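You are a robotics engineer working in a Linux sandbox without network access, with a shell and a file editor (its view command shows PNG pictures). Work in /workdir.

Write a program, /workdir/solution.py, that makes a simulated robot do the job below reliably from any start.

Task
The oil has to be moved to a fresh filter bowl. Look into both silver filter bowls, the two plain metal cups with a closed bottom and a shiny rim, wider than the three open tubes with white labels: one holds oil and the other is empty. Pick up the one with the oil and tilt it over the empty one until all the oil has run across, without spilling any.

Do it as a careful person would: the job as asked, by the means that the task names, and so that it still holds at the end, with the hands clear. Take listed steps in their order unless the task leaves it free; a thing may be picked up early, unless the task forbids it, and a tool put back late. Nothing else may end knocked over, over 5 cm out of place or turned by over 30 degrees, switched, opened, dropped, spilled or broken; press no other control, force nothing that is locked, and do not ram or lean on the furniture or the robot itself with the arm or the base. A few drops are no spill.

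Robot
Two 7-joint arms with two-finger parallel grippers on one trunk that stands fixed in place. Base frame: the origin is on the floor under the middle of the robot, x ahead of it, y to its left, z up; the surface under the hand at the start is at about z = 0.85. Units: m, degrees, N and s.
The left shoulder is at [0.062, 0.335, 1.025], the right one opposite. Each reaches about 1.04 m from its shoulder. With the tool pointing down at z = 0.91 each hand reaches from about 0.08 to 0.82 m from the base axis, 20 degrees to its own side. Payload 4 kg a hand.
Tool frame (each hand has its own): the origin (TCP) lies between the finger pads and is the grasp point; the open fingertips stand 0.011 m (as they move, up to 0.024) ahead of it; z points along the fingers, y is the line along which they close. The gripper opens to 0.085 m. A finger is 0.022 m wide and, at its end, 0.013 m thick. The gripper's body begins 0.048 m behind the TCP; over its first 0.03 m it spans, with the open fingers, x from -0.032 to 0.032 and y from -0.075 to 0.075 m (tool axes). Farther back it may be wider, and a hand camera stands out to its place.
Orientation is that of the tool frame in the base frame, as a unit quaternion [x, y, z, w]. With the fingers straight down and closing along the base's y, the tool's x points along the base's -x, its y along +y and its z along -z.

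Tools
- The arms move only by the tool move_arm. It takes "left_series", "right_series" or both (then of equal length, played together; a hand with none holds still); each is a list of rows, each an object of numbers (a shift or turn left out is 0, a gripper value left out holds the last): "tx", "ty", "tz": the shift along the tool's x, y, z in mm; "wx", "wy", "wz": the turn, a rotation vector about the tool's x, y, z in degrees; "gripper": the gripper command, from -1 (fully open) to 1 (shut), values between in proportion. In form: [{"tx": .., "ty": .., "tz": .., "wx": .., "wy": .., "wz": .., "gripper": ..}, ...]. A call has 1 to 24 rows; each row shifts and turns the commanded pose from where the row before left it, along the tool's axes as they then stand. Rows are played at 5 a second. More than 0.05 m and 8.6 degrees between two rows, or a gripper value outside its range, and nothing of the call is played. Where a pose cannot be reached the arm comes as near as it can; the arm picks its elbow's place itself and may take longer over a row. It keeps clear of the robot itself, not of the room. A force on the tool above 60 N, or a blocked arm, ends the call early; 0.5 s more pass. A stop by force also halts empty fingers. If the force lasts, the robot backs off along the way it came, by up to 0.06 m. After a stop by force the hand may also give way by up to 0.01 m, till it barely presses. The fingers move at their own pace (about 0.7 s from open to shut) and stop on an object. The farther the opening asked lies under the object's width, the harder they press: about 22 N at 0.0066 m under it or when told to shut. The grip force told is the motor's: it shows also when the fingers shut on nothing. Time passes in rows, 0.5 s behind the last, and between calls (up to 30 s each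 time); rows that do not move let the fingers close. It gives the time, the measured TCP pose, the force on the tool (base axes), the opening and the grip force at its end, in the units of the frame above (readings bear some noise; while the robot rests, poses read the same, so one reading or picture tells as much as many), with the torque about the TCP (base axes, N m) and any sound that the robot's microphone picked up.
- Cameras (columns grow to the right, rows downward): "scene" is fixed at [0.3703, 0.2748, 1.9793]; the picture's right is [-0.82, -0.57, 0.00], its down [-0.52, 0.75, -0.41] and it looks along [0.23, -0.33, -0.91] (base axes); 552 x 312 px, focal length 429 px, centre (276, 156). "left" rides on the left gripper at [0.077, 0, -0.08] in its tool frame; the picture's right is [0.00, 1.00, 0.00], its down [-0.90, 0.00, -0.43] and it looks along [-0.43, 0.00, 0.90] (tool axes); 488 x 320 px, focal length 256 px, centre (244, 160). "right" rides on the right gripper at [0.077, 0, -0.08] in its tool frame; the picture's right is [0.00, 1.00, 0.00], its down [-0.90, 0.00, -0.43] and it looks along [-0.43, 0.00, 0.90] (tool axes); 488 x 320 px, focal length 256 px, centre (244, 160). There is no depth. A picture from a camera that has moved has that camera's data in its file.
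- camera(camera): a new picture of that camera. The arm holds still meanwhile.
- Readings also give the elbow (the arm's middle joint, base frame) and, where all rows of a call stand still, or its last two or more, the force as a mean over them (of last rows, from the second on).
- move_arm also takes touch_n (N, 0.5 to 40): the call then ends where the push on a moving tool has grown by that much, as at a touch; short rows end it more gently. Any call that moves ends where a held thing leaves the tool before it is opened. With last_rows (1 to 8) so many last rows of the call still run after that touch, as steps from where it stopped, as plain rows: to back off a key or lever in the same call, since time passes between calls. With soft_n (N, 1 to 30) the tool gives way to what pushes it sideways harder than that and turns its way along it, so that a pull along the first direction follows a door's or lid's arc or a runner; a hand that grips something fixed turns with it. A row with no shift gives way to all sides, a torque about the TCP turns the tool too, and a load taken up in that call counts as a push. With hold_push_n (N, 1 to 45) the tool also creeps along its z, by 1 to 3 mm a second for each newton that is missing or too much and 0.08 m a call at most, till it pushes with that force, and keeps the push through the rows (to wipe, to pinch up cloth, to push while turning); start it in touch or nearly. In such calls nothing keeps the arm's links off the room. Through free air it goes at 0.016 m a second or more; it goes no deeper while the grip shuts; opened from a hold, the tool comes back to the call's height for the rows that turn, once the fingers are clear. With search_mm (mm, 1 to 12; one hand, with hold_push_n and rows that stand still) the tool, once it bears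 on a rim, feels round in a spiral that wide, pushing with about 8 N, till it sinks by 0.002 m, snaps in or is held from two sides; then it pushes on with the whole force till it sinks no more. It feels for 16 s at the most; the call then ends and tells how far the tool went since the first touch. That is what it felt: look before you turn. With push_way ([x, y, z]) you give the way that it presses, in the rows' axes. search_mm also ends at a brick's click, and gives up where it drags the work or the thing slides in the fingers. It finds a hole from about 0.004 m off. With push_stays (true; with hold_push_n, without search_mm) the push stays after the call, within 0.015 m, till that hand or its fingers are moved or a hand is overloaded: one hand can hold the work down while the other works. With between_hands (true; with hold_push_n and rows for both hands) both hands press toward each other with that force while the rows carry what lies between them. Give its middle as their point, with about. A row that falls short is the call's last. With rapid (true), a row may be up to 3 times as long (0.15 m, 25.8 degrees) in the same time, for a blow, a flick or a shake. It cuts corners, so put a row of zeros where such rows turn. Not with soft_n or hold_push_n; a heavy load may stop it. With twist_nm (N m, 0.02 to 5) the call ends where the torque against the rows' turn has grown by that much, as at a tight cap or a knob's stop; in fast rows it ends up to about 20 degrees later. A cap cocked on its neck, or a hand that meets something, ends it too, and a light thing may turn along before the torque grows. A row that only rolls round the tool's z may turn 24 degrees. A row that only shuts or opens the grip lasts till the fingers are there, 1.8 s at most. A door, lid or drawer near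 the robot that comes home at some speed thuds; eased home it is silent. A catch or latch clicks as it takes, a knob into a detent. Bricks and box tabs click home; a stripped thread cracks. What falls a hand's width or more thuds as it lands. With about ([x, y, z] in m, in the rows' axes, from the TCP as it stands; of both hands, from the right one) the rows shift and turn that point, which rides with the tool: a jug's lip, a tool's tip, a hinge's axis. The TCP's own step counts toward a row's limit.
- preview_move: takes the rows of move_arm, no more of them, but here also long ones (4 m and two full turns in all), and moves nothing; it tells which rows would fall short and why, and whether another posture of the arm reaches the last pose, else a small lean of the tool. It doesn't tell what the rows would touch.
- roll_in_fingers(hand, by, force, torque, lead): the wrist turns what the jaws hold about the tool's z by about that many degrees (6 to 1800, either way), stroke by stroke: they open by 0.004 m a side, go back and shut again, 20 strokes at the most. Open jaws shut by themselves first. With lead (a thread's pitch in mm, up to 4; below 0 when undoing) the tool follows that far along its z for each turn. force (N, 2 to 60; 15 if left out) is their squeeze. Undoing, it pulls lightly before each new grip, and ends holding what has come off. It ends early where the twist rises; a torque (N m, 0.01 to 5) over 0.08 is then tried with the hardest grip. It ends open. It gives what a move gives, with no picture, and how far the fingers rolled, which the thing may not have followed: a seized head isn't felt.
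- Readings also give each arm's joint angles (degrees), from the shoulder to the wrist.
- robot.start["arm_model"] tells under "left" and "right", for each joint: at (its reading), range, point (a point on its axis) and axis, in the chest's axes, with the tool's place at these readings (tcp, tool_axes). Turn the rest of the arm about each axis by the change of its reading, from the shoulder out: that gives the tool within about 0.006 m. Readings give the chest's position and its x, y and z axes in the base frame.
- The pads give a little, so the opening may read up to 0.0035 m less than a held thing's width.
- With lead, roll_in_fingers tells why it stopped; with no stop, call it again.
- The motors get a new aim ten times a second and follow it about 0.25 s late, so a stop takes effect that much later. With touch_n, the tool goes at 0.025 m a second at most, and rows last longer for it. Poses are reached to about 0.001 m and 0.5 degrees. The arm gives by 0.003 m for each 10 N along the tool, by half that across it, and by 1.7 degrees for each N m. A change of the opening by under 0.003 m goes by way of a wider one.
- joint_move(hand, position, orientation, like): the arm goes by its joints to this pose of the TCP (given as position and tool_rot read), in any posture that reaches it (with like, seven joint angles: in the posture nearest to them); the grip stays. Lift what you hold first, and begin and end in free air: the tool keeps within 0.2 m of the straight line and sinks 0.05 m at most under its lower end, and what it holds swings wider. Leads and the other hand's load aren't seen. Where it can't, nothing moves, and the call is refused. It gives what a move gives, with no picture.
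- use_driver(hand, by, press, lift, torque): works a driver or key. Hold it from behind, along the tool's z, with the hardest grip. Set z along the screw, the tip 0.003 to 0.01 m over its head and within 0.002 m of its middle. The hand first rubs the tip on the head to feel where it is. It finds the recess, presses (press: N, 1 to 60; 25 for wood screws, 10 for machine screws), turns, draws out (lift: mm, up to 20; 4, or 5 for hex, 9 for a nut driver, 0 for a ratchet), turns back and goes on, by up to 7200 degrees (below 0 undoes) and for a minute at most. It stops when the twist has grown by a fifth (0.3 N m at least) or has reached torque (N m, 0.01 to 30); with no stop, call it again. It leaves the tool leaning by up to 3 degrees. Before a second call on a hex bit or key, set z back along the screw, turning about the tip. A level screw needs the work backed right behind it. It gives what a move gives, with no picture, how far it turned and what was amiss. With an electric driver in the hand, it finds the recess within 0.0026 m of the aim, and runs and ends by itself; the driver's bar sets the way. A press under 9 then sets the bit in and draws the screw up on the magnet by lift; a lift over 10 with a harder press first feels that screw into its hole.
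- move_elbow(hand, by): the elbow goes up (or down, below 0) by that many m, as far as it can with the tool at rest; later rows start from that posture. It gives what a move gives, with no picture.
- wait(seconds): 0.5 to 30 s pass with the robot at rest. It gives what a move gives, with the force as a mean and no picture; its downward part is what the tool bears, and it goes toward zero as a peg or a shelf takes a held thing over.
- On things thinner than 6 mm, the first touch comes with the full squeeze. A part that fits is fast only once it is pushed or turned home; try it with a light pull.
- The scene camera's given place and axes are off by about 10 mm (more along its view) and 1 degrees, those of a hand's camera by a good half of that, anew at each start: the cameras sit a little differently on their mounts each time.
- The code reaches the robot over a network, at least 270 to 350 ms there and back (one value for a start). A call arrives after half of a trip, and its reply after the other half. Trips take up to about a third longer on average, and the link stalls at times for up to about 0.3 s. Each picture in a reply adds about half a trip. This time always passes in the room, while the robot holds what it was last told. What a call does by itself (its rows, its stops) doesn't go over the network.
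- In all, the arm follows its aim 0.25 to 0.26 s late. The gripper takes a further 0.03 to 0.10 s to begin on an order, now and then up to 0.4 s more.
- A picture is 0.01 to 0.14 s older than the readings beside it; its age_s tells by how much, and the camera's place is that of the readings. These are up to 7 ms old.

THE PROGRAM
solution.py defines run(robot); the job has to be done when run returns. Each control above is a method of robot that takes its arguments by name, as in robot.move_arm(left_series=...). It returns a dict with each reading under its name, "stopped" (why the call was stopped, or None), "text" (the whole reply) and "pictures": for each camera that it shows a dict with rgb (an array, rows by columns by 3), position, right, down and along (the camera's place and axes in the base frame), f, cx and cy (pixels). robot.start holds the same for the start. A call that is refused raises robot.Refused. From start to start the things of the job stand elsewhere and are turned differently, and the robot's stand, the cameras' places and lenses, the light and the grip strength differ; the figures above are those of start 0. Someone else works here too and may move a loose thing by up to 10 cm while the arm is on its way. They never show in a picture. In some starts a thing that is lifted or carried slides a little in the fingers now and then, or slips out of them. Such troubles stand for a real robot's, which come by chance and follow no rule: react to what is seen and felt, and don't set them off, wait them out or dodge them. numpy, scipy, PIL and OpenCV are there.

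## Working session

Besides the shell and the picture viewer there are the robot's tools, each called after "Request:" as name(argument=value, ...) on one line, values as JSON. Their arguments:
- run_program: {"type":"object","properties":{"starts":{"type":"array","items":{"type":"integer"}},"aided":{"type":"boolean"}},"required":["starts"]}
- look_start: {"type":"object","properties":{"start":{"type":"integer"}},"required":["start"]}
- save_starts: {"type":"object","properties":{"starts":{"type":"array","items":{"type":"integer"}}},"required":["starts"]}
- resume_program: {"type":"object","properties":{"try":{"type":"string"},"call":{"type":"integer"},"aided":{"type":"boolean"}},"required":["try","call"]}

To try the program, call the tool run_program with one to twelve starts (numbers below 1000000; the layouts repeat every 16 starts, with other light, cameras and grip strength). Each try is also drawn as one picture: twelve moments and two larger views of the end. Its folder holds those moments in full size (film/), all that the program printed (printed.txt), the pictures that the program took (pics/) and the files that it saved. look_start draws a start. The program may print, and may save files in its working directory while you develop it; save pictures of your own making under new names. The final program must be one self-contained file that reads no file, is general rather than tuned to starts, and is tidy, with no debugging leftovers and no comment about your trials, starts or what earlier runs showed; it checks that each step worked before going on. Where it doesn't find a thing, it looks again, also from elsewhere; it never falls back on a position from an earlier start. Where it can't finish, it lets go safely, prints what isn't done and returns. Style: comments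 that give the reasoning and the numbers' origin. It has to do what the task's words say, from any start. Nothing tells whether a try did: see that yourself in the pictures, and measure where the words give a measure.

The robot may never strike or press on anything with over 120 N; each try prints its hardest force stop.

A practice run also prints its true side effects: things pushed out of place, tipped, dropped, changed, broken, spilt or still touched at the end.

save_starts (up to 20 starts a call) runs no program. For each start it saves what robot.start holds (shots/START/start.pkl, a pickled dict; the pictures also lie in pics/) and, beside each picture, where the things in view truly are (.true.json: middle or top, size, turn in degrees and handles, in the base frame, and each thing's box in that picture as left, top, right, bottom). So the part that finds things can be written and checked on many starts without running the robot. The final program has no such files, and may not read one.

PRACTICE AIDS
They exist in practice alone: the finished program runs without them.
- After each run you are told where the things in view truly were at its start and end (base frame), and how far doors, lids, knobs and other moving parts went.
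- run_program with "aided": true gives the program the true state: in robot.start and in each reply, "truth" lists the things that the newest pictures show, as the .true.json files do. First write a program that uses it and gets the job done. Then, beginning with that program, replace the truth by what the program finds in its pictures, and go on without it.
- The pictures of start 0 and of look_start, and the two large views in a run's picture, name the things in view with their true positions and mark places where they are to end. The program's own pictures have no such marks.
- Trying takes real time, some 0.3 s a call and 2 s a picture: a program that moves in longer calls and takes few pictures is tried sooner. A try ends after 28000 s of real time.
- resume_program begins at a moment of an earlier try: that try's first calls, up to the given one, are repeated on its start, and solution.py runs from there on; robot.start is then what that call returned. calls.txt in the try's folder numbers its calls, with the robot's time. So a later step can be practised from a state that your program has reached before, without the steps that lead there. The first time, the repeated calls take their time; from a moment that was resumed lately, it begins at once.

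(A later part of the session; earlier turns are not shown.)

View /workdir/dev/m0.png

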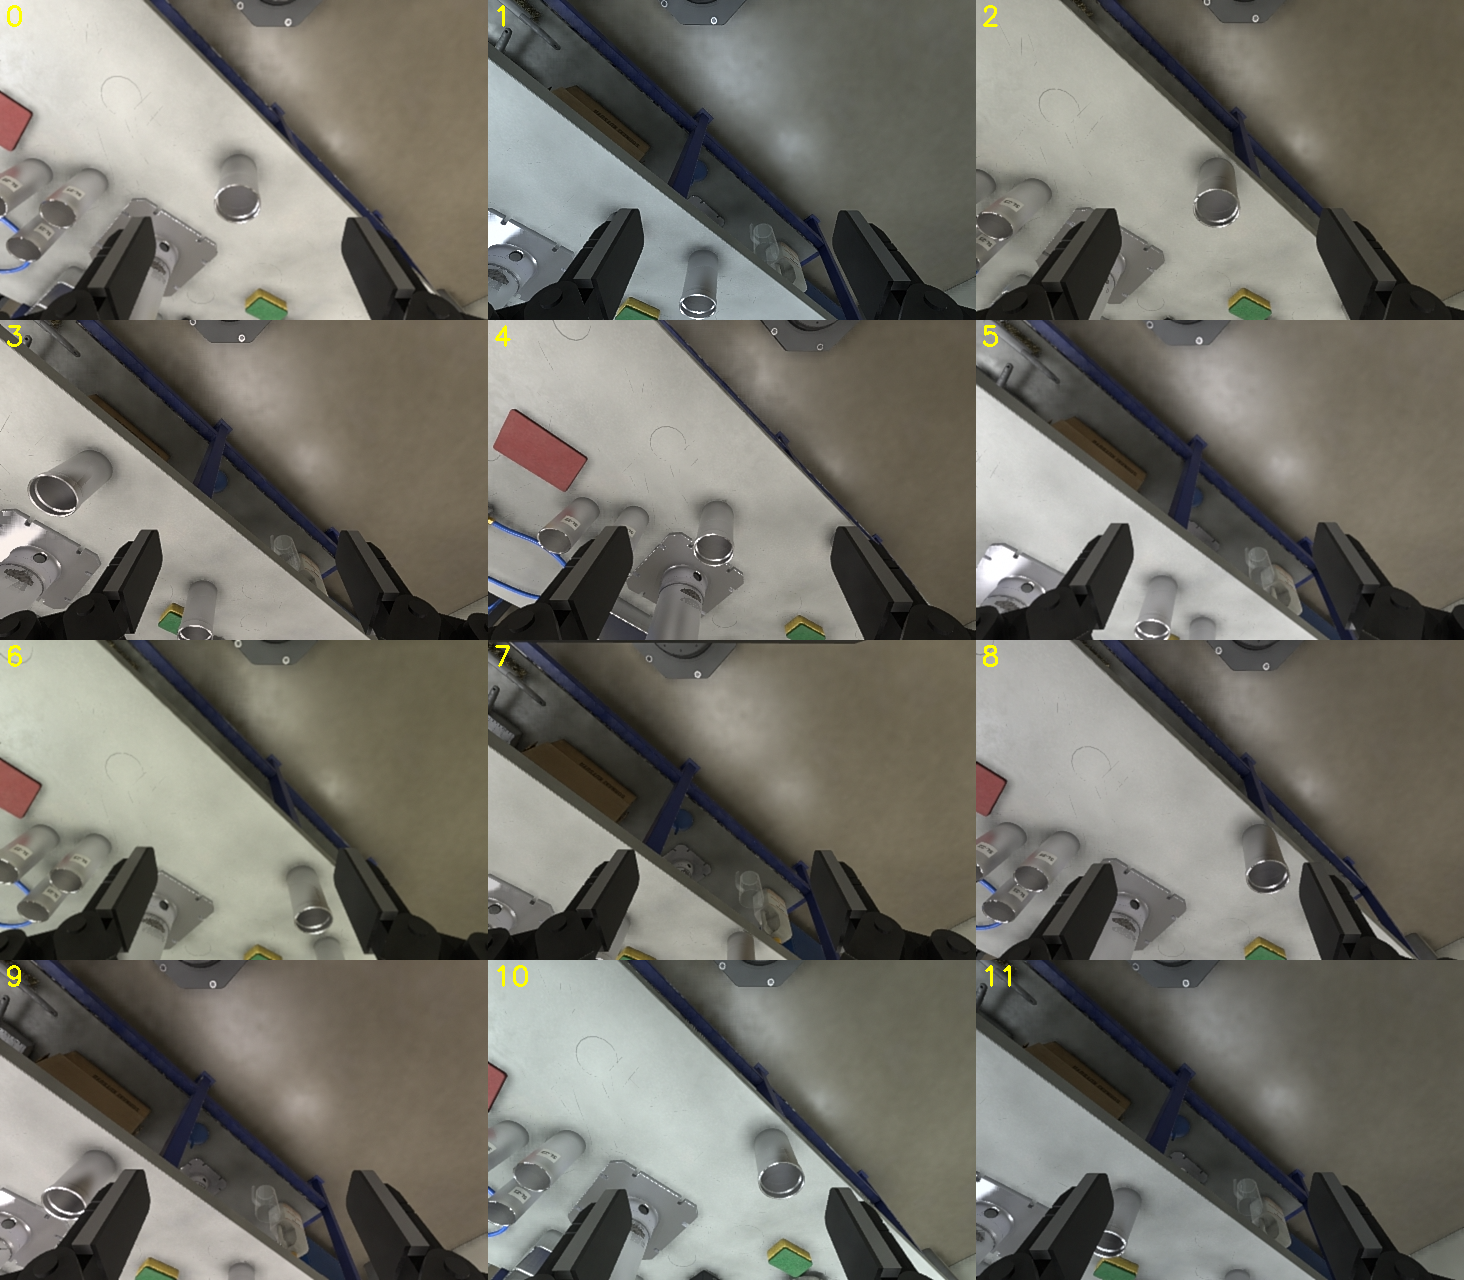

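```bash
cd /workdir; cat > dev/kin.py <<'E'
import numpy as np
from scipy.spatial.transform import Rotation as Rot
UP=np.array([0,0,1.])
def rotv(v): 
    t=np.linalg.norm(v)
    if t<1e-12: return np.eye(3)
    k=np.asarray(v)/t; K=np.array([[0,-k[2],k[1]],[k[2],0,-k[0]],[-k[1],k[0],0]])
    return np.eye(3)+np.sin(t)*K+(1-np.cos(t))*K@K
def side(az,pitch):
    a,p=np.radians(az),np.radians(pitch)
    z=np.array([np.cos(a)*np.cos(p),np.sin(a)*np.cos(p),-np.sin(p)])
    x=np.array([np.cos(a)*np.sin(p),np.sin(a)*np.sin(p),np.cos(p)])
    return np.column_stack([x,np.cross(z,x),z])
class Kin:
    def __init__(s,start,hand):
        m=start['arm_model'][hand]
        C=np.array(start['chest axes']).T; c=np.array(start['chest position'])
        s.at=np.radians(m['at']); s.lim=np.radians(m['range'])
        s.pt=np.array(m['point'])@C.T+c; s.ax=np.array(m['axis'])@C.T
        s.ax/=np.linalg.norm(s.ax,axis=1)[:,None]
        s.tcp=C@np.array(m['tcp'])+c; s.R0=C@np.array(m['tool_axes']).T
        s.shoulder=s.pt[1]
    def fk(s,q):
        R=np.eye(3);t=np.zeros(3);P=[];A=[]
        for i in range(7):
            P.append(R@s.pt[i]+t);A.append(R@s.ax[i])
            r=rotv(s.ax[i]*(q[i]-s.at[i]))
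            t=t+R@(s.pt[i]-r@s.pt[i]);R=R@r
        return R@s.tcp+t,R@s.R0,np.array(P),np.array(A)
    def ik(s,p,R,q,n=80,rest=None):
        q=np.array(q,float)
        for it in range(n):
            pp,RR,P,A=s.fk(q)
            e=np.r_[p-pp,0.3*Rot.from_matrix(R@RR.T).as_rotvec()]
            if np.linalg.norm(e)<3e-4 and (rest is None or it>10): return q
            J=np.vstack([np.cross(A,pp-P).T,0.3*A.T])
            Ji=J.T@np.linalg.inv(J@J.T+1e-4*np.eye(6))
            d=Ji@e
            if rest is not None and it<10: d+=0.3*(np.eye(7)-Ji@J)@(rest-q)
            d*=min(1,0.3/np.abs(d).max())
            q=np.clip(q+d,s.lim[:,0]+0.05,s.lim[:,1]-0.05*np.array([1]*7))
        return None
E
cat > dev/reach.py <<'E'
import pickle,json,sys; sys.path.insert(0,'dev')
from kin import *
np.set_printoptions(precision=0,suppress=True,linewidth=200)
for i in range(16):
    s=pickle.load(open(f'shots/{i}/start.pkl','rb')); k=Kin(s,'left')
    T=json.load(open(f'shots/{i}/pics/000_scene.true.json'))['things']
    o,e=[np.array(t['centre']) for t in T]
    az=lambda p:np.degrees(np.arctan2(*(p-k.shoulder)[1::-1]))
    def q(p,a,pitch,roll=0):
        R=side(a,0); R=rotv(R[:,2]*np.radians(roll))@side(a,pitch)
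        seed=np.radians([-az(p),40,0,80,0,-30,0+roll])
        r=k.ik(p,R,seed,rest=seed)
        return None if r is None else np.degrees(r)
    print(i,round(az(o)),round(az(e)),'edge',round(np.degrees(np.arctan2(*(o-e)[1::-1]))),'grasp',q(o+[0,0,.02],az(o),10),'look',q(o+[0,0,.14],az(o),35),'pour',q(e+[0,0,.13],az(e),10,0),q(e+[0,0,.13],az(e),10,120))
E
python3 dev/reach.py
```

```text
0 -7 -47 edge 43 grasp [  6.  60.   0.  84.   1. -44.  -1.] look [ 6. 46. -1. 61. -0. 18.  1.] pour [ 46.  32.  -1. 124.   1. -56.  -0.] [ 56.  45.   2. 125. -15. -85. 121.]
1 -21 -37 edge 58 grasp [ 20.  52.  -0. 108.   1. -61.  -0.] look [20. 31. -1. 89.  0.  5.  1.] pour [ 36.  37.  -1. 110.   1. -48.  -0.] [ 44.  48.   3. 111. -15. -74. 123.]
2 -6 -44 edge 43 grasp [  5.  60.   0.  83.   1. -43.  -1.] look [ 5. 46. -1. 60. -0. 19.  1.] pour [ 42.  31.  -1. 126.   1. -58.  -0.] [ 52.  45.   2. 127. -16. -87. 120.]
3 -26 -53 edge 30 grasp [ 26.  58.  -0.  89.   1. -47.  -1.] look [25. 42. -1. 68. -0. 15.  1.] pour [ 52.  35.  -1. 117.   1. -52.  -0.] [ 61.  46.   2. 118. -15. -79. 122.]
4 -36 -55 edge 77 grasp [ 35.  51.  -0. 117.   1. -68.   0.] look [34. 26. -2. 98.  0.  1.  0.] pour [ 54.  49.  -0.  83.   1. -32.  -1.] [ 61.  57.   4.  84. -16. -56. 127.]
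5 -16 -25 edge 31 grasp [ 15.  63.   0.  73.   1. -37.  -1.] look [15. 52. -0. 47. -0. 25.  1.] pour [ 24.  42.  -0.  98.   1. -40.  -0.] [ 32.  51.   3.  99. -15. -66. 125.]
6 -15 -28 edge 21 grasp [ 15.  63.   0.  74.   1. -37.  -1.] look [15. 52. -0. 48. -0. 25.  1.] pour [ 26.  36.  -1. 114.   1. -50.  -0.] [ 35.  47.   3. 115. -15. -77. 122.]
7 -7 -30 edge 77 grasp [  7.  56.   0.  96.   0. -52.  -0.] look [ 7. 38. -0. 75. -0. 11.  0.] pour [ 29.  47.  -0.  88.   0. -34.  -0.] [ 37.  55.   4.  88. -16. -59. 126.]
8 -18 -39 edge 37 grasp [ 17.  53.  -0. 105.   1. -58.  -0.] look [17. 33. -1. 86.  0.  6.  1.] pour [ 38.  31.  -1. 127.   1. -58.  -0.] [ 48.  45.   2. 128. -16. -87. 120.]
9 -10 -42 edge 41 grasp [ 10.  61.   0.  80.   1. -41.  -1.] look [ 9. 48. -1. 56. -0. 20.  1.] pour [ 40.  34.  -1. 120.   1. -54.  -0.] [ 49.  46.   2. 121. -15. -81. 122.]
10 -10 -39 edge 44 grasp [  9.  53.  -0. 108.   1. -60.  -0.] look [ 8. 31. -1. 89.  0.  5.  1.] pour [ 37.  29.  -1. 133.   1. -62.   0.] [ 48.  44.   2. 134. -16. -93. 119.]
11 -6 -30 edge 42 grasp [  5.  63.   0.  74.   1. -37.  -1.] look [ 5. 52. -0. 48. -0. 25.  1.] pour [ 29.  35.  -1. 116.   1. -51.  -0.] [ 38.  47.   2. 116. -15. -78. 122.]
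12 -19 -53 edge 47 grasp [ 17.  50.  -0. 123.   1. -73.   0.] look [ 16.  22.  -2. 104.   1.  -2.   0.] pour [ 51.  30.  -1. 132.   1. -61.   0.] [ 62.  44.   2. 133. -16. -91. 119.]
13 -24 -40 edge 61 grasp [ 23.  51.  -0. 116.   1. -67.  -0.] look [22. 26. -2. 97.  0.  1.  0.] pour [ 38.  36.  -1. 113.   1. -50.  -0.] [ 47.  47.   3. 114. -15. -76. 123.]
14 -17 -46 edge 30 grasp [ 16.  73.   0.  49.   2. -22.  -1.] look None pour [ 45.  37.  -1. 111.   1. -48.  -0.] [ 54.  48.   3. 112. -15. -74. 123.]
15 -9 -45 edge 35 grasp [  9.  62.   0.  77.   1. -39.  -1.] look [ 8. 50. -1. 52. -0. 23.  1.] pour [ 43.  30.  -1. 130.   1. -60.   0.] [ 54.  44.   2. 131. -16. -90. 120.]
```

```bash
cd /workdir; cat > dev/explore1.py <<'E'
import pickle
def pose(r,h): return np.array(r[h+'_position']),Rot.from_quat(r[h+'_tool_rot']).as_matrix()
class B:
    def __init__(s,robot): s.robot=robot; s.r=robot.start; s.log=[]
    def note(s,tag,r):
        s.r=r if 'left_position' in r else s.r
        print('##',tag,'t',r.get('time_s'),'stop',r.get('stopped'),'pics',list(r.get('pictures',{})),'L',r.get('left_position'),r.get('left_joint angles'),'F',r.get('left_ft_force'),r.get('left_moment'),'w',r.get('left_gripper_width'),r.get('left_grasp_force'))
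        s.log.append((tag,r)); pickle.dump(s.log,open('log.pkl','wb'))
        return r
    def path(s,h,way,step=0.03,turn=6,tag='',**kw):
        p,R=pose(s.r,h); rows=[]
        for p1,R1 in way:
            w=Rot.from_matrix(R.T@R1).as_rotvec()
            n=int(max(1,np.ceil(np.linalg.norm(p1-p)/step),np.ceil(np.degrees(np.linalg.norm(w))/turn)))
            d=(p1-p)/n
            for i in range(n):
                t=R.T@d*1000; ww=np.degrees(w/n)
                rows.append(dict(tx=t[0],ty=t[1],tz=t[2],wx=ww[0],wy=ww[1],wz=ww[2])); R=R@rotv(w/n)
            p=p1
        for i in range(0,len(rows),24):
            r=s.note(tag,s.robot.move_arm(**{h+'_series':[{k:float(v) for k,v in x.items()} for x in rows[i:i+24]]},**kw))
        print('   err',(pose(s.r,h)[0]-p).round(4),np.degrees(Rot.from_matrix(pose(s.r,h)[1].T@R).as_rotvec()).round(2))
        return r
    def cam(s,c,tag): return s.note(tag+'_'+c,s.robot.camera(camera=c))
def run(robot):
    b=B(robot); k=Kin(robot.start,'left'); kr=Kin(robot.start,'right')
    print(robot.start['truth'])
    T=robot.start['truth']; T=T['things'] if isinstance(T,dict) else T
    o,e=[np.array(t['centre']) for t in T[:2]]
    az=lambda p,k=k:np.degrees(np.arctan2(*(p-k.shoulder)[1::-1]))
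    u=lambda a:np.array([np.cos(np.radians(a)),np.sin(np.radians(a)),0])
    def jm(h,p,R,k,seed):
        seed=np.radians(seed); q=k.ik(p,R,seed,rest=seed); print('like',np.degrees(q).round())
        return b.note('jm',robot.joint_move(hand=h,position=[float(x) for x in p],orientation=Rot.from_matrix(R).as_quat().tolist(),like=np.degrees(q).tolist()))
    p,R=pose(b.r,'right')
    r=b.path('right',[(np.array([0.25,-0.5,1.3]),R)],tag='park')
    print(r['text'])
    a=az(e); p=e+[0,0,0.15]-0.03*u(a)
    r=jm('left',p+[0,0,.1]-0.05*u(a),side(a,45),k,[-a,20,0,80,0,20,0]); print(r['text'])
    b.cam('scene','a')
    b.path('left',[(p,side(a,45))],tag='look_e'); r=b.cam('left','look_e'); print(r['text'], r.get('truth'))
    a=az(o); p=o+[0,0,0.14]-0.05*u(a)
    b.path('left',[(p,side(a,35))],tag='look_o'); r=b.cam('left','look_o'); print(r.get('truth'))
    T=r['truth']; T=T['things'] if isinstance(T,dict) else T
    o=min((np.array(t['centre']) for t in T),key=lambda c:np.linalg.norm(c-o))
    G=side(a,10); g=o+[0,0,0.015]
    b.path('left',[(g-0.12*u(a)+[0,0,.12],side(a,25)),(g-0.12*u(a),G)],tag='pre'); b.cam('left','pre'); b.cam('scene','pre')
    b.path('left',[(g-0.06*u(a),G)],tag='pre2',step=.015); b.cam('left','pre2')
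    b.path('left',[(g-0.003*u(a),G)],tag='in',step=.01); b.cam('left','in')
    r=b.note('w0',robot.wait(seconds=2))
    r=b.note('shut',robot.move_arm(left_series=[{'gripper':1}])); print(r['text'])
    b.cam('left','shut')
    p,R=pose(b.r,'left')
    b.path('left',[(p+[0,0,.03],R)],tag='lift',step=.01)
    r=b.note('w1',robot.wait(seconds=2)); b.cam('left','lift'); b.cam('scene','lift')
    a2=az(e); G2=side(a2,10); right=G2[:,1]; fwd=u(a2)
    lip=np.array([0,0,0.045])+0.003*fwd+0.037*right   # from the TCP, upright
    def pp(t,back,h):
        Q=rotv(fwd*np.radians(t)); L=np.array([e[0],e[1],0.97+h])-back*right
        return L-Q@lip,Q@G2
    b.path('left',[pp(0,0.06,0.03)],tag='carry',step=.02,turn=3); b.cam('left','carry')
    # observer
    ao=a2+90; po=np.array([e[0],e[1],1.16])-0.17*u(ao)
    try:
        jm('right',po,side(ao,40),kr,[20,10,0,100,0,20,0]); b.cam('right','obs')
    except Exception as ex: print(ex)
    b.path('left',[pp(15,0.045,0.03),pp(30,0.025,0.03),pp(40,0.015,0.03)],tag='t40',step=.01,turn=3); b.cam('right','t40');b.cam('left','t40')
    for t in range(50,131,10):
        h=np.interp(t,[40,90],[0.03,0.02])
        b.path('left',[pp(t-5,0.015,h),pp(t,0.015,h)],tag=f't{t}',step=.01,turn=1.3)
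        r=b.note('w',robot.wait(seconds=1)); print(r['text'].split('\n')[-1])
        b.cam('right',f't{t}')
        if t in(70,90,130): b.cam('left',f't{t}'); b.cam('scene',f't{t}')
    b.path('left',[pp(t,0.015,np.interp(t,[40,90],[0.03,0.02])) for t in range(120,39,-10)]+[pp(30,0.025,0.03),pp(15,0.045,0.03),pp(0,0.06,0.03)],tag='back',step=.02,turn=5)
    r=b.note('w1',robot.wait(seconds=2)); b.cam('left','back');b.cam('right','back')
    b.path('left',[(p+[0,0,.02],R)],tag='home',step=.02,turn=3)
    b.path('left',[(p-[0,0,.005],R)],tag='down',step=.004,touch_n=4)
    r=b.note('open',robot.move_arm(left_series=[{'gripper':-1}]))
    b.path('left',[(p-0.12*u(a),R)],tag='out',step=.02)
    b.cam('left','out')
E
cat dev/kin.py dev/explore1.py > solution.py
```

```text
(no output)
```

Request:
run_program(starts=[0], aided=true)

```text
start 0: the program ran to its end; ended at 133 s after 71 calls; force stops 0; side effects: none; picture: runs/002_start0/film.png
truly, at the start (base frame, m): filter bowl middle [0.909, 0.235, 0.91], turned 160.0 degrees; filter bowl middle [0.506, -0.147, 0.91], turned -90.0 degrees
truly, at the end (base frame, m): filter bowl middle [0.91, 0.235, 0.91], turned 160.0 degrees; filter bowl middle [0.504, -0.151, 0.91], turned -92.0 degrees; metal sleeve middle [0.534, -0.442, 0.905], turned -123.0 degrees; sponge middle [0.897, -0.079, 0.866]; nut middle [1.045, -0.004, 0.868], turned -135.0 degrees; nut middle [1.018, -0.031, 0.868], turned -95.0 degrees; steel parts dish middle [1.038, -0.023, 0.871], turned -135.0 degrees; nut middle [1.046, -0.032, 0.868], turned -115.0 degrees; metal sleeve middle [0.513, -0.548, 0.905], turned -133.0 degrees; filter housing middle [0.721, -0.346, 0.995], turned -131.0 degrees; metal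 sleeve middle [0.612, -0.527, 0.905], turned -143.0 degrees; microfibre cloth middle [1.21, 0.174, 0.853]
truly, parts that move: ultrasonic bath power button slides from 0 (shut) to 2 (open) mm: -0 at the start, -0 to -0 on the way, -0 at the end; ultrasonic bath timer knob turns from 0 (shut) to 270 (open) degrees: 0 at the start, 0 to 0 on the way, 0 at the end
], [0.0, 1.0, 0.0], [0.0, 0.0, 1.0]]
## t120_right t None stop None pics ['right'] L None None F None None w None None
## t130 t 104.0 stop None pics [] L [0.5226, -0.127, 1.0472] [63.1, 46.3, 19.7, 126.9, -10.6, -85.9, 117.3] F [-0.8, 0.2, -3.2] [-0.02, 0.02, -0.01] w 0.0722 20.8
   err [-0.0003  0.0004 -0.0001] [-0.5   0.08 -0.11]
## w t 105.9 stop None pics [] L [0.5227, -0.1268, 1.0472] [63.0, 46.3, 19.7, 126.9, -10.6, -85.9, 117.2] F [0.6, 0.5, -2.5] [0.01, 0.0, 0.0] w 0.0722 21.5
chest axes: [[1.0, 0.0, 0.0], [0.0, 1.0, 0.0], [0.0, 0.0, 1.0]]
## t130_right t None stop None pics ['right'] L None None F None None w None None
## t130_left t None stop None pics ['left'] L None None F None None w None None
## t130_scene t None stop None pics ['scene'] L None None F None None w None None
## back t 113.6 stop None pics [] L [0.5609, -0.0925, 0.9828] [30.4, 43.2, -11.2, 125.2, 2.2, -69.1, 41.4] F [1.2, 0.0, -2.3] [0.04, -0.01, 0.0] w 0.0722 21.3
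## back t 115.9 stop None pics [] L [0.5758, -0.0786, 0.9554] [15.2, 48.6, -21.7, 122.9, 14.8, -65.2, 13.6] F [0.3, 0.1, -2.2] [-0.01, 0.01, 0.0] w 0.0722 21.4
   err [0.0005 0.0005 0.0004] [-0.19  0.22 -0.46]
## w1 t 119.1 stop None pics [] L [0.576, -0.0786, 0.9554] [15.2, 48.5, -21.6, 122.9, 14.8, -65.1, 13.6] F [0.7, 0.2, -1.9] [0.02, 0.02, -0.04] w 0.0722 21.5
## back_left t None stop None pics ['left'] L None None F None None w None None
## back_right t None stop None pics ['right'] L None None F None None w None None
## home t 125.7 stop None pics [] L [0.9059, 0.2332, 0.9444] [1.2, 58.4, -8.7, 84.7, -0.2, -42.7, 8.0] F [0.3, -0.2, -1.6] [0.04, 0.01, 0.04] w 0.0722 21.1
   err [ 0.0002 -0.002  -0.0009] [ 0.13  0.18 -0.33]
## down t 128.5 stop stopped in row 7 (left hand): the force on the tool changed by as much as was asked; the commanded pose now lies on the row's line, as far along as the tool got pics [] L [0.9061, 0.236, 0.9253] [0.9, 60.7, -8.8, 84.4, 0.7, -45.0, 7.4] F [0.7, -0.1, -0.3] [0.05, -0.01, -0.03] w 0.0722 21.4
   err [0.0004 0.0008 0.005 ] [ 0.15 -0.25 -0.03]
## open t 129.8 stop None pics [] L [0.9061, 0.2361, 0.9254] [0.8, 60.5, -8.9, 84.3, 0.7, -44.4, 7.2] F [-0.8, 0.1, -0.1] [-0.03, 0.01, -0.03] w 0.0852 0.1
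## out t 132.3 stop None pics [] L [0.7864, 0.2483, 0.926] [0.0, 53.4, -9.0, 110.2, -0.1, -63.4, 7.4] F [0.8, -0.8, 0.0] [-0.02, 0.02, 0.0] w 0.0852 0.0
   err [-0.0001 -0.0009  0.0007] [-0.24 -0.09  0.1 ]
## out_left t None stop None pics ['left'] L None None F None None w None None
```

View /workdir/runs/002_start0/film.png

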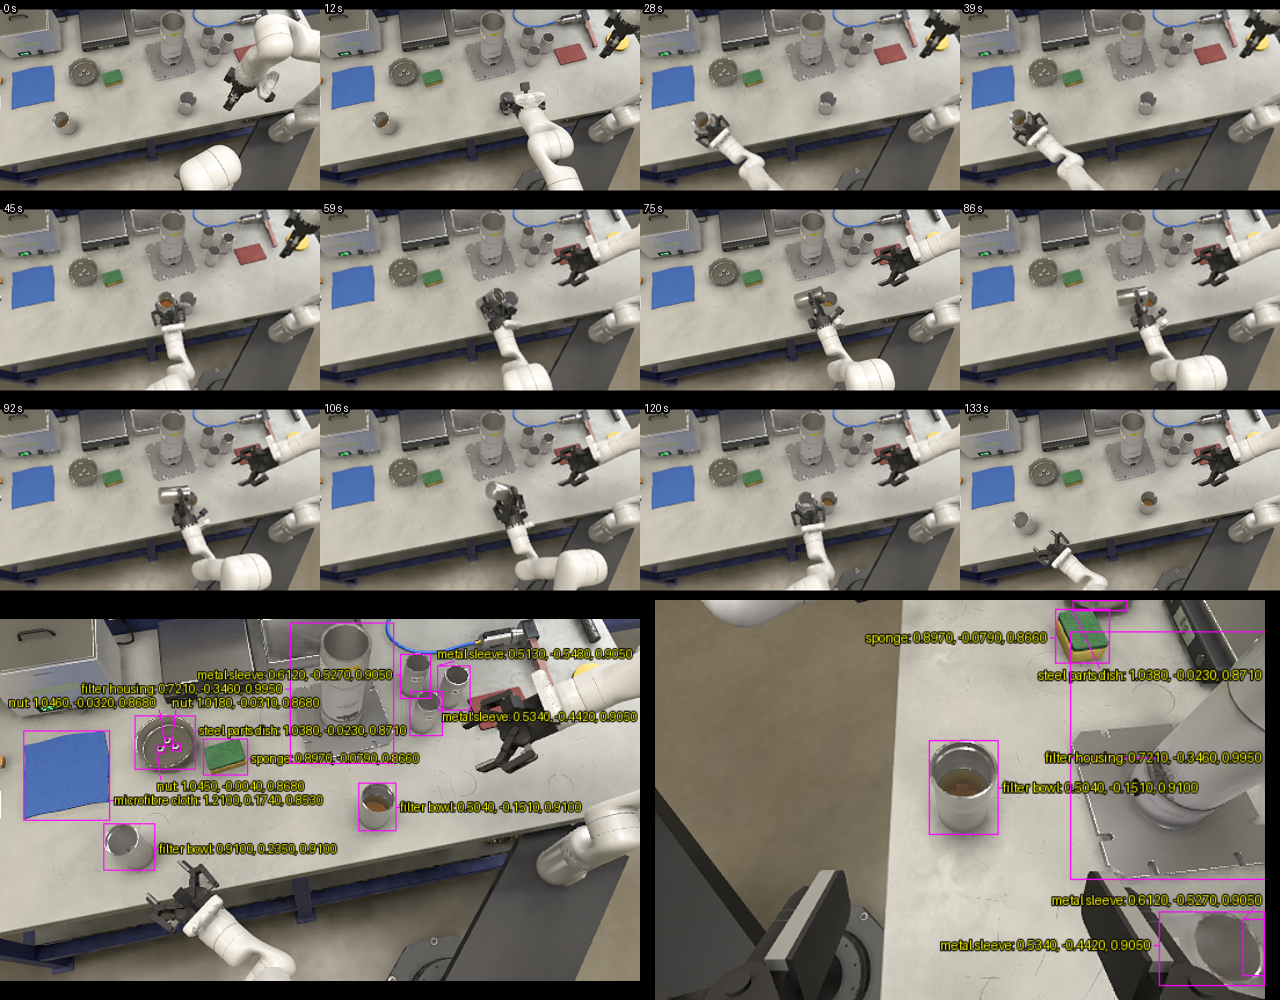

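```bash
cd /workdir; ls runs/002_start0 runs/002_start0/pics | head -120 | tr '\n' ' '; grep -E "^##|err|like" runs/002_start0/printed.txt | grep -v "t None" | cut -c1-220 | sed 's/stop None pics \[\]//'; grep -v -E "^##|err|like|^left_|^right_|^chest|^time" runs/002_start0/printed.txt | cut -c1-600
```

```text
runs/002_start0: calls.txt film film.png log.pkl pics printed.txt solution.py  runs/002_start0/pics: 000_left.json 000_left.png 000_right.json 000_right.png 000_scene.json 000_scene.png 004_scene.json 004_scene.png 006_left.json 006_left.png 009_left.json 009_left.png 011_left.json 011_left.png 012_scene.json 012_scene.png 014_left.json 014_left.png 017_left.json 017_left.png 021_left.json 021_left.png 025_left.json 025_left.png 026_scene.json 026_scene.png 029_left.json 029_left.png 032_right.json 032_right.png 034_right.json 034_right.png 035_left.json 035_left.png 039_right.json 039_right.png 043_right.json 043_right.png 047_right.json 047_right.png 048_left.json 048_left.png 049_scene.json 049_scene.png 052_right.json 052_right.png 056_right.json 056_right.png 057_left.json 057_left.png 059_scene.json 059_scene.png 062_right.json 062_right.png 066_right.json 066_right.png 070_right.json 070_right.png 074_right.json 074_right.png 075_left.json 075_left.png 076_scene.json 076_scene.png 081_left.json 081_left.png 082_right.json 082_right.png 089_left.json 089_left.png ## park t 2.9  L [0.3272, 0.185, 1.2212] [27.5, 0.2, -0.7, 74.1, 0.0, 105.7, 151.8] F [0.6, 0.5, -0.1] [0.02, -0.01, 0.0] w 0.0854 0.0
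   err [ 0.0335  0.1218 -0.0276] [0.11 0.34 0.  ]
like [46.  6. -0. 95. -1. 33.  2.]
## jm t 11.5  L [0.4514, -0.088, 1.1601] [42.5, 6.4, -4.3, 95.5, -0.1, 33.0, 0.9] F [-0.1, 0.8, 0.9] [-0.01, 0.01, 0.02] w 0.0854 0.1
## look_e t 13.8  L [0.4855, -0.1248, 1.0592] [45.9, 17.5, -0.7, 100.7, -1.6, 16.7, 2.4] F [-0.2, 0.2, -0.4] [0.02, -0.01, -0.01] w 0.0854 0.0
   err [-0.0002  0.0001 -0.0008] [ 0.07 -0.09 -0.14]
## look_o t 18.9  L [0.8567, 0.2418, 1.0499] [7.8, 38.3, 3.0, 75.5, -9.3, 11.5, 8.3] F [-1.0, -1.6, 0.1] [0.02, -0.01, 0.03] w 0.0854 0.0
   err [-0.0026  0.001  -0.0001] [-0.15  0.23  0.05]
## pre t 22.0  L [0.7892, 0.2501, 0.9251] [-0.8, 53.6, -9.9, 109.6, -0.2, -62.7, 8.2] F [-0.3, -0.2, 0.1] [0.02, -0.02, -0.03] w 0.0854 0.1
   err [-0.0006  0.0011  0.0001] [-0.37 -0.   -0.03]
## pre2 t 25.1  L [0.8514, 0.2415, 0.9247] [0.0, 56.9, -9.4, 96.7, 0.3, -53.2, 8.0] F [0.0, -0.4, 0.0] [-0.01, 0.03, -0.03] w 0.0854 0.0
   err [ 0.002  -0.0005 -0.0003] [ 0.12 -0.08 -0.08]
## in t 28.0  L [0.9059, 0.2353, 0.9247] [0.9, 60.7, -9.0, 84.4, 0.2, -44.7, 7.9] F [0.5, 0.1, 0.3] [0.0, 0.02, 0.02] w 0.0854 0.0
   err [-0.0001 -0.0001 -0.0003] [ 0.12 -0.08 -0.08]
## w0 t 31.5  L [0.9058, 0.2353, 0.9253] [0.9, 60.6, -9.0, 84.4, 0.2, -44.7, 7.9] F [-0.4, 0.4, -0.3] [0.0, 0.0, 0.0] w 0.0854 0.0
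## shut t 33.3  L [0.9057, 0.2352, 0.9253] [0.9, 60.6, -8.9, 84.4, 0.1, -44.7, 7.9] F [0.1, 0.3, 0.6] [-0.02, -0.01, -0.07] w 0.0722 21.7
## lift t 35.6  L [0.9057, 0.2352, 0.9549] [0.9, 57.3, -9.0, 84.8, -0.5, -41.8, 8.0] F [0.0, -0.3, -3.9] [0.01, 0.05, -0.01] w 0.0722 21.9
   err [ 0.      0.     -0.0004] [-0.    0.07  0.01]
## w1 t 38.5  L [0.9057, 0.2352, 0.9544] [0.9, 57.4, -9.0, 84.8, -0.4, -41.9, 8.0] F [-0.8, 0.1, -4.5] [0.03, -0.01, -0.01] w 0.0722 21.7
## carry t 45.1  L [0.576, -0.0792, 0.9563] [15.5, 48.7, -21.3, 122.9, 14.7, -65.8, 12.8] F [0.5, -0.3, -3.0] [0.03, 0.03, 0.03] w 0.0722 22.1
   err [ 0.0007 -0.0001  0.0013] [-0.36 -0.19  0.08]
like [ 40. -32.  38. 121. -18.  47.  51.]
## jm t 53.0  L [0.576, -0.0788, 0.9571] [15.5, 48.5, -21.4, 122.9, 14.8, -65.7, 12.8] F [-0.2, 0.7, -4.2] [-0.02, 0.05, 0.02] w 0.0722 21.6
## t40 t 57.6  L [0.5569, -0.096, 0.9903] [33.5, 42.5, -8.6, 125.6, 0.7, -70.1, 45.9] F [0.4, 0.4, -3.9] [-0.05, 0.05, -0.03] w 0.0722 21.5
   err [-0.0002 -0.0002  0.001 ] [ 0.23 -0.3   0.16]
## t50 t 61.4  L [0.5581, -0.0956, 0.9964] [37.5, 42.2, -5.1, 125.7, -2.3, -71.5, 54.5] F [-0.1, -0.1, -4.3] [-0.06, 0.08, 0.01] w 0.0722 21.8
   err [ 0.0003 -0.0004 -0.001 ] [-0.22  0.14 -0.13]
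## w t 63.3  L [0.5583, -0.0954, 0.9963] [37.5, 42.2, -5.1, 125.7, -2.3, -71.6, 54.5] F [0.1, -0.5, -4.5] [-0.03, 0.06, 0.03] w 0.0722 22.0
## t60 t 66.4  L [0.5572, -0.0959, 1.0053] [40.5, 41.7, -1.8, 126.0, -3.1, -72.9, 62.1] F [0.5, -0.2, -4.6] [-0.02, 0.03, -0.02] w 0.0722 21.8
   err [-0.0001 -0.0002 -0.0002] [ 0.11 -0.21  0.13]
## w t 68.3  L [0.5572, -0.0959, 1.0055] [40.5, 41.7, -1.8, 126.0, -3.1, -72.9, 62.1] F [-0.1, 0.4, -4.5] [-0.05, 0.08, 0.01] w 0.0722 21.9
## t70 t 71.4  L [0.5555, -0.0974, 1.0132] [44.3, 41.6, 1.5, 126.1, -5.5, -74.2, 70.5] F [-0.6, -0.2, -3.4] [-0.05, 0.06, 0.0] w 0.0722 21.4
   err [ 0.0001  0.     -0.0002] [-0.02  0.22  0.03]
## w t 73.2  L [0.5555, -0.0974, 1.0134] [44.3, 41.6, 1.4, 126.1, -5.5, -74.2, 70.5] F [-0.4, -0.4, -3.7] [-0.02, 0.06, -0.03] w 0.0722 21.6
## t80 t 77.6  L [0.5528, -0.101, 1.0212] [47.7, 41.8, 4.7, 126.2, -6.9, -75.8, 78.5] F [-0.1, 0.9, -2.6] [-0.01, 0.05, 0.01] w 0.0722 21.8
   err [ 0.0005 -0.0007  0.0006] [0.07 0.05 0.03]
## w t 79.5  L [0.5529, -0.1011, 1.0208] [47.7, 41.9, 4.7, 126.2, -6.8, -75.9, 78.5] F [-0.6, 0.1, -2.5] [-0.02, 0.07, -0.02] w 0.0722 21.5
## t90 t 82.6  L [0.5477, -0.1035, 1.0272] [51.0, 42.3, 7.9, 126.6, -7.8, -77.9, 86.3] F [0.0, -0.6, -2.4] [-0.05, 0.04, -0.03] w 0.0722 21.4
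   err [-0.0004  0.0006  0.0002] [0.11 0.01 0.04]
## w t 84.5  L [0.5479, -0.1033, 1.0271] [50.9, 42.3, 7.9, 126.6, -7.8, -77.9, 86.3] F [0.0, 0.2, -2.0] [-0.05, 0.06, 0.01] w 0.0722 21.5
## t100 t 88.8  L [0.5435, -0.1092, 1.0335] [53.6, 43.2, 10.1, 126.5, -9.0, -80.1, 94.7] F [0.8, 0.7, -1.8] [-0.03, 0.06, -0.01] w 0.0722 21.8
   err [ 0.0006 -0.0002 -0.0008] [-0.14  0.02  0.01]
## w t 90.8  L [0.5435, -0.1093, 1.0335] [53.6, 43.2, 10.1, 126.5, -9.0, -80.2, 94.7] F [-0.4, 0.5, -3.1] [-0.06, 0.05, 0.0] w 0.0722 21.8
## t110 t 93.8  L [0.5369, -0.1152, 1.0406] [56.9, 43.5, 13.2, 126.6, -9.6, -81.4, 102.5] F [0.1, 1.0, -1.9] [-0.04, 0.04, 0.01] w 0.0722 22.1
   err [ 0.0001 -0.0006  0.0004] [ 0.03 -0.15  0.12]
## w t 95.8  L [0.537, -0.1151, 1.0406] [56.9, 43.5, 13.2, 126.6, -9.6, -81.4, 102.5] F [0.4, 0.8, -2.9] [-0.02, 0.02, 0.01] w 0.0722 21.5
## t120 t 99.0  L [0.5299, -0.1212, 1.0454] [60.4, 44.3, 16.4, 126.7, -10.9, -82.7, 110.4] F [-0.8, 0.5, -1.8] [0.02, 0.07, -0.02] w 0.0722 21.2
   err [-0.0002 -0.0004  0.0009] [0.44 0.18 0.01]
## w t 100.8  L [0.5297, -0.1211, 1.0446] [60.4, 44.4, 16.3, 126.7, -11.0, -82.7, 110.3] F [-0.5, 0.4, -2.2] [0.0, 0.01, -0.02] w 0.0722 21.7
## t130 t 104.0  L [0.5226, -0.127, 1.0472] [63.1, 46.3, 19.7, 126.9, -10.6, -85.9, 117.3] F [-0.8, 0.2, -3.2] [-0.02, 0.02, -0.01] w 0.0722 20.8
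   err [-0.0003  0.0004 -0.0001] [-0.5   0.08 -0.11]
## w t 105.9  L [0.5227, -0.1268, 1.0472] [63.0, 46.3, 19.7, 126.9, -10.6, -85.9, 117.2] F [0.6, 0.5, -2.5] [0.01, 0.0, 0.0] w 0.0722 21.5
## back t 113.6  L [0.5609, -0.0925, 0.9828] [30.4, 43.2, -11.2, 125.2, 2.2, -69.1, 41.4] F [1.2, 0.0, -2.3] [0.04, -0.01, 0.0] w 0.0722 21.3
## back t 115.9  L [0.5758, -0.0786, 0.9554] [15.2, 48.6, -21.7, 122.9, 14.8, -65.2, 13.6] F [0.3, 0.1, -2.2] [-0.01, 0.01, 0.0] w 0.0722 21.4
   err [0.0005 0.0005 0.0004] [-0.19  0.22 -0.46]
## w1 t 119.1  L [0.576, -0.0786, 0.9554] [15.2, 48.5, -21.6, 122.9, 14.8, -65.1, 13.6] F [0.7, 0.2, -1.9] [0.02, 0.02, -0.04] w 0.0722 21.5
## home t 125.7  L [0.9059, 0.2332, 0.9444] [1.2, 58.4, -8.7, 84.7, -0.2, -42.7, 8.0] F [0.3, -0.2, -1.6] [0.04, 0.01, 0.04] w 0.0722 21.1
   err [ 0.0002 -0.002  -0.0009] [ 0.13  0.18 -0.33]
## down t 128.5 stop stopped in row 7 (left hand): the force on the tool changed by as much as was asked; the commanded pose now lies on the row's line, as far along as the tool got pics [] L [0.9061, 0.236, 0.9253] [0.9
   err [0.0004 0.0008 0.005 ] [ 0.15 -0.25 -0.03]
## open t 129.8  L [0.9061, 0.2361, 0.9254] [0.8, 60.5, -8.9, 84.3, 0.7, -44.4, 7.2] F [-0.8, 0.1, -0.1] [-0.03, 0.01, -0.03] w 0.0852 0.1
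## out t 132.3  L [0.7864, 0.2483, 0.926] [0.0, 53.4, -9.0, 110.2, -0.1, -63.4, 7.4] F [0.8, -0.8, 0.0] [-0.02, 0.02, 0.0] w 0.0852 0.0
   err [-0.0001 -0.0009  0.0007] [-0.24 -0.09  0.1 ]
[{'name': 'filter bowl', 'centre': [0.909, 0.235, 0.91], 'size': [0.074, 0.072, 0.12], 'yaw': 160.0, 'tilt': 0, 'foot_top_z': [0.85, 0.97]}, {'name': 'filter bowl', 'centre': [0.506, -0.147, 0.91], 'size': [0.074, 0.072, 0.12], 'yaw': -90.0, 'tilt': 0, 'foot_top_z': [0.85, 0.97]}]
right hand out of reach, approached as far as the arm can: row 9 (row 9: joint 6, 7 at its end (1 is at the shoulder); short by 0.011 m and 0.0 degrees)
right joints allow a turn about the tool's z of: [360.0, 0.0]
taken [{'name': 'filter bowl', 'centre': [0.909, 0.235, 0.91], 'size': [0.074, 0.072, 0.12], 'yaw': 160.0, 'tilt': 0, 'foot_top_z': [0.85, 0.97]}, {'name': 'filter bowl', 'centre': [0.506, -0.147, 0.91], 'size': [0.074, 0.072, 0.12], 'yaw': -90.0, 'tilt': 0, 'foot_top_z': [0.85, 0.97]}, {'name': 'filter housing', 'centre': [0.721, -0.346, 0.995], 'size': [0.228, 0.228, 0.29], 'yaw': -131.0, 'tilt': 0, 'foot_top_z': [0.85, 1.14]}, {'name': 'metal sleeve', 'centre': [0.534, -0.442, 0.905], 'size': [0.06, 0.058, 0.11], 'yaw': -123.0, 'tilt': 0, 'foot_top_z': [0.85, 0.96]}, {'name': 'metal sleeve'
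[{'name': 'filter bowl', 'centre': [0.909, 0.235, 0.91], 'size': [0.074, 0.072, 0.12], 'yaw': 160.0, 'tilt': 0, 'foot_top_z': [0.85, 0.97]}, {'name': 'filter bowl', 'centre': [0.506, -0.147, 0.91], 'size': [0.074, 0.072, 0.12], 'yaw': -90.0, 'tilt': 0, 'foot_top_z': [0.85, 0.97]}, {'name': 'nut', 'centre': [1.045, -0.004, 0.868], 'size': [0.019, 0.016, 0.008], 'yaw': -135.0, 'tilt': 0, 'foot_top_z': [0.864, 0.872]}, {'name': 'nut', 'centre': [1.018, -0.031, 0.868], 'size': [0.019, 0.016, 0.008], 'yaw': -95.0, 'tilt': 0, 'foot_top_z': [0.864, 0.872]}, {'name': 'steel parts dish', 'centre': [1.0
left joints allow a turn about the tool's z of: [330.0, -330.0]
```

```bash
cd /workdir; cat > dev/sheet.py <<'E'
import sys,cv2,numpy as np,glob,os
def sheet(files,out,cols=3,scale=1.0,crop=None,labels=None):
    ims=[]
    for j,f in enumerate(files):
        im=cv2.imread(f) if isinstance(f,str) else f
        if crop: im=im[crop[1]:crop[3],crop[0]:crop[2]]
        im=cv2.resize(im,None,fx=scale,fy=scale,interpolation=cv2.INTER_CUBIC)
        lab=labels[j] if labels else (os.path.basename(f)[:-4] if isinstance(f,str) else '')
        cv2.putText(im,lab,(3,14),0,0.45,(0,255,255),1); ims.append(im)
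    H=max(i.shape[0] for i in ims);W=max(i.shape[1] for i in ims)
    ims=[cv2.copyMakeBorder(i,0,H-i.shape[0],0,W-i.shape[1],0) for i in ims]
    while len(ims)%cols: ims.append(np.zeros_like(ims[0]))
    cv2.imwrite(out,np.vstack([np.hstack(ims[k:k+cols]) for k in range(0,len(ims),cols)]))
if __name__=='__main__':
    sheet(sorted(glob.glob(sys.argv[1])),sys.argv[2],int(sys.argv[3]),float(sys.argv[4]) if len(sys.argv)>4 else 1,eval(sys.argv[5]) if len(sys.argv)>5 else None)
E
python3 dev/sheet.py 'runs/002_start0/pics/0*_left.png' dev/a.png 4 0.95; python3 dev/sheet.py 'runs/002_start0/pics/0[3-9]*_right.png' dev/b.png 4 1.7 '(120,0,370,200)'
```

```text
(no output)
```

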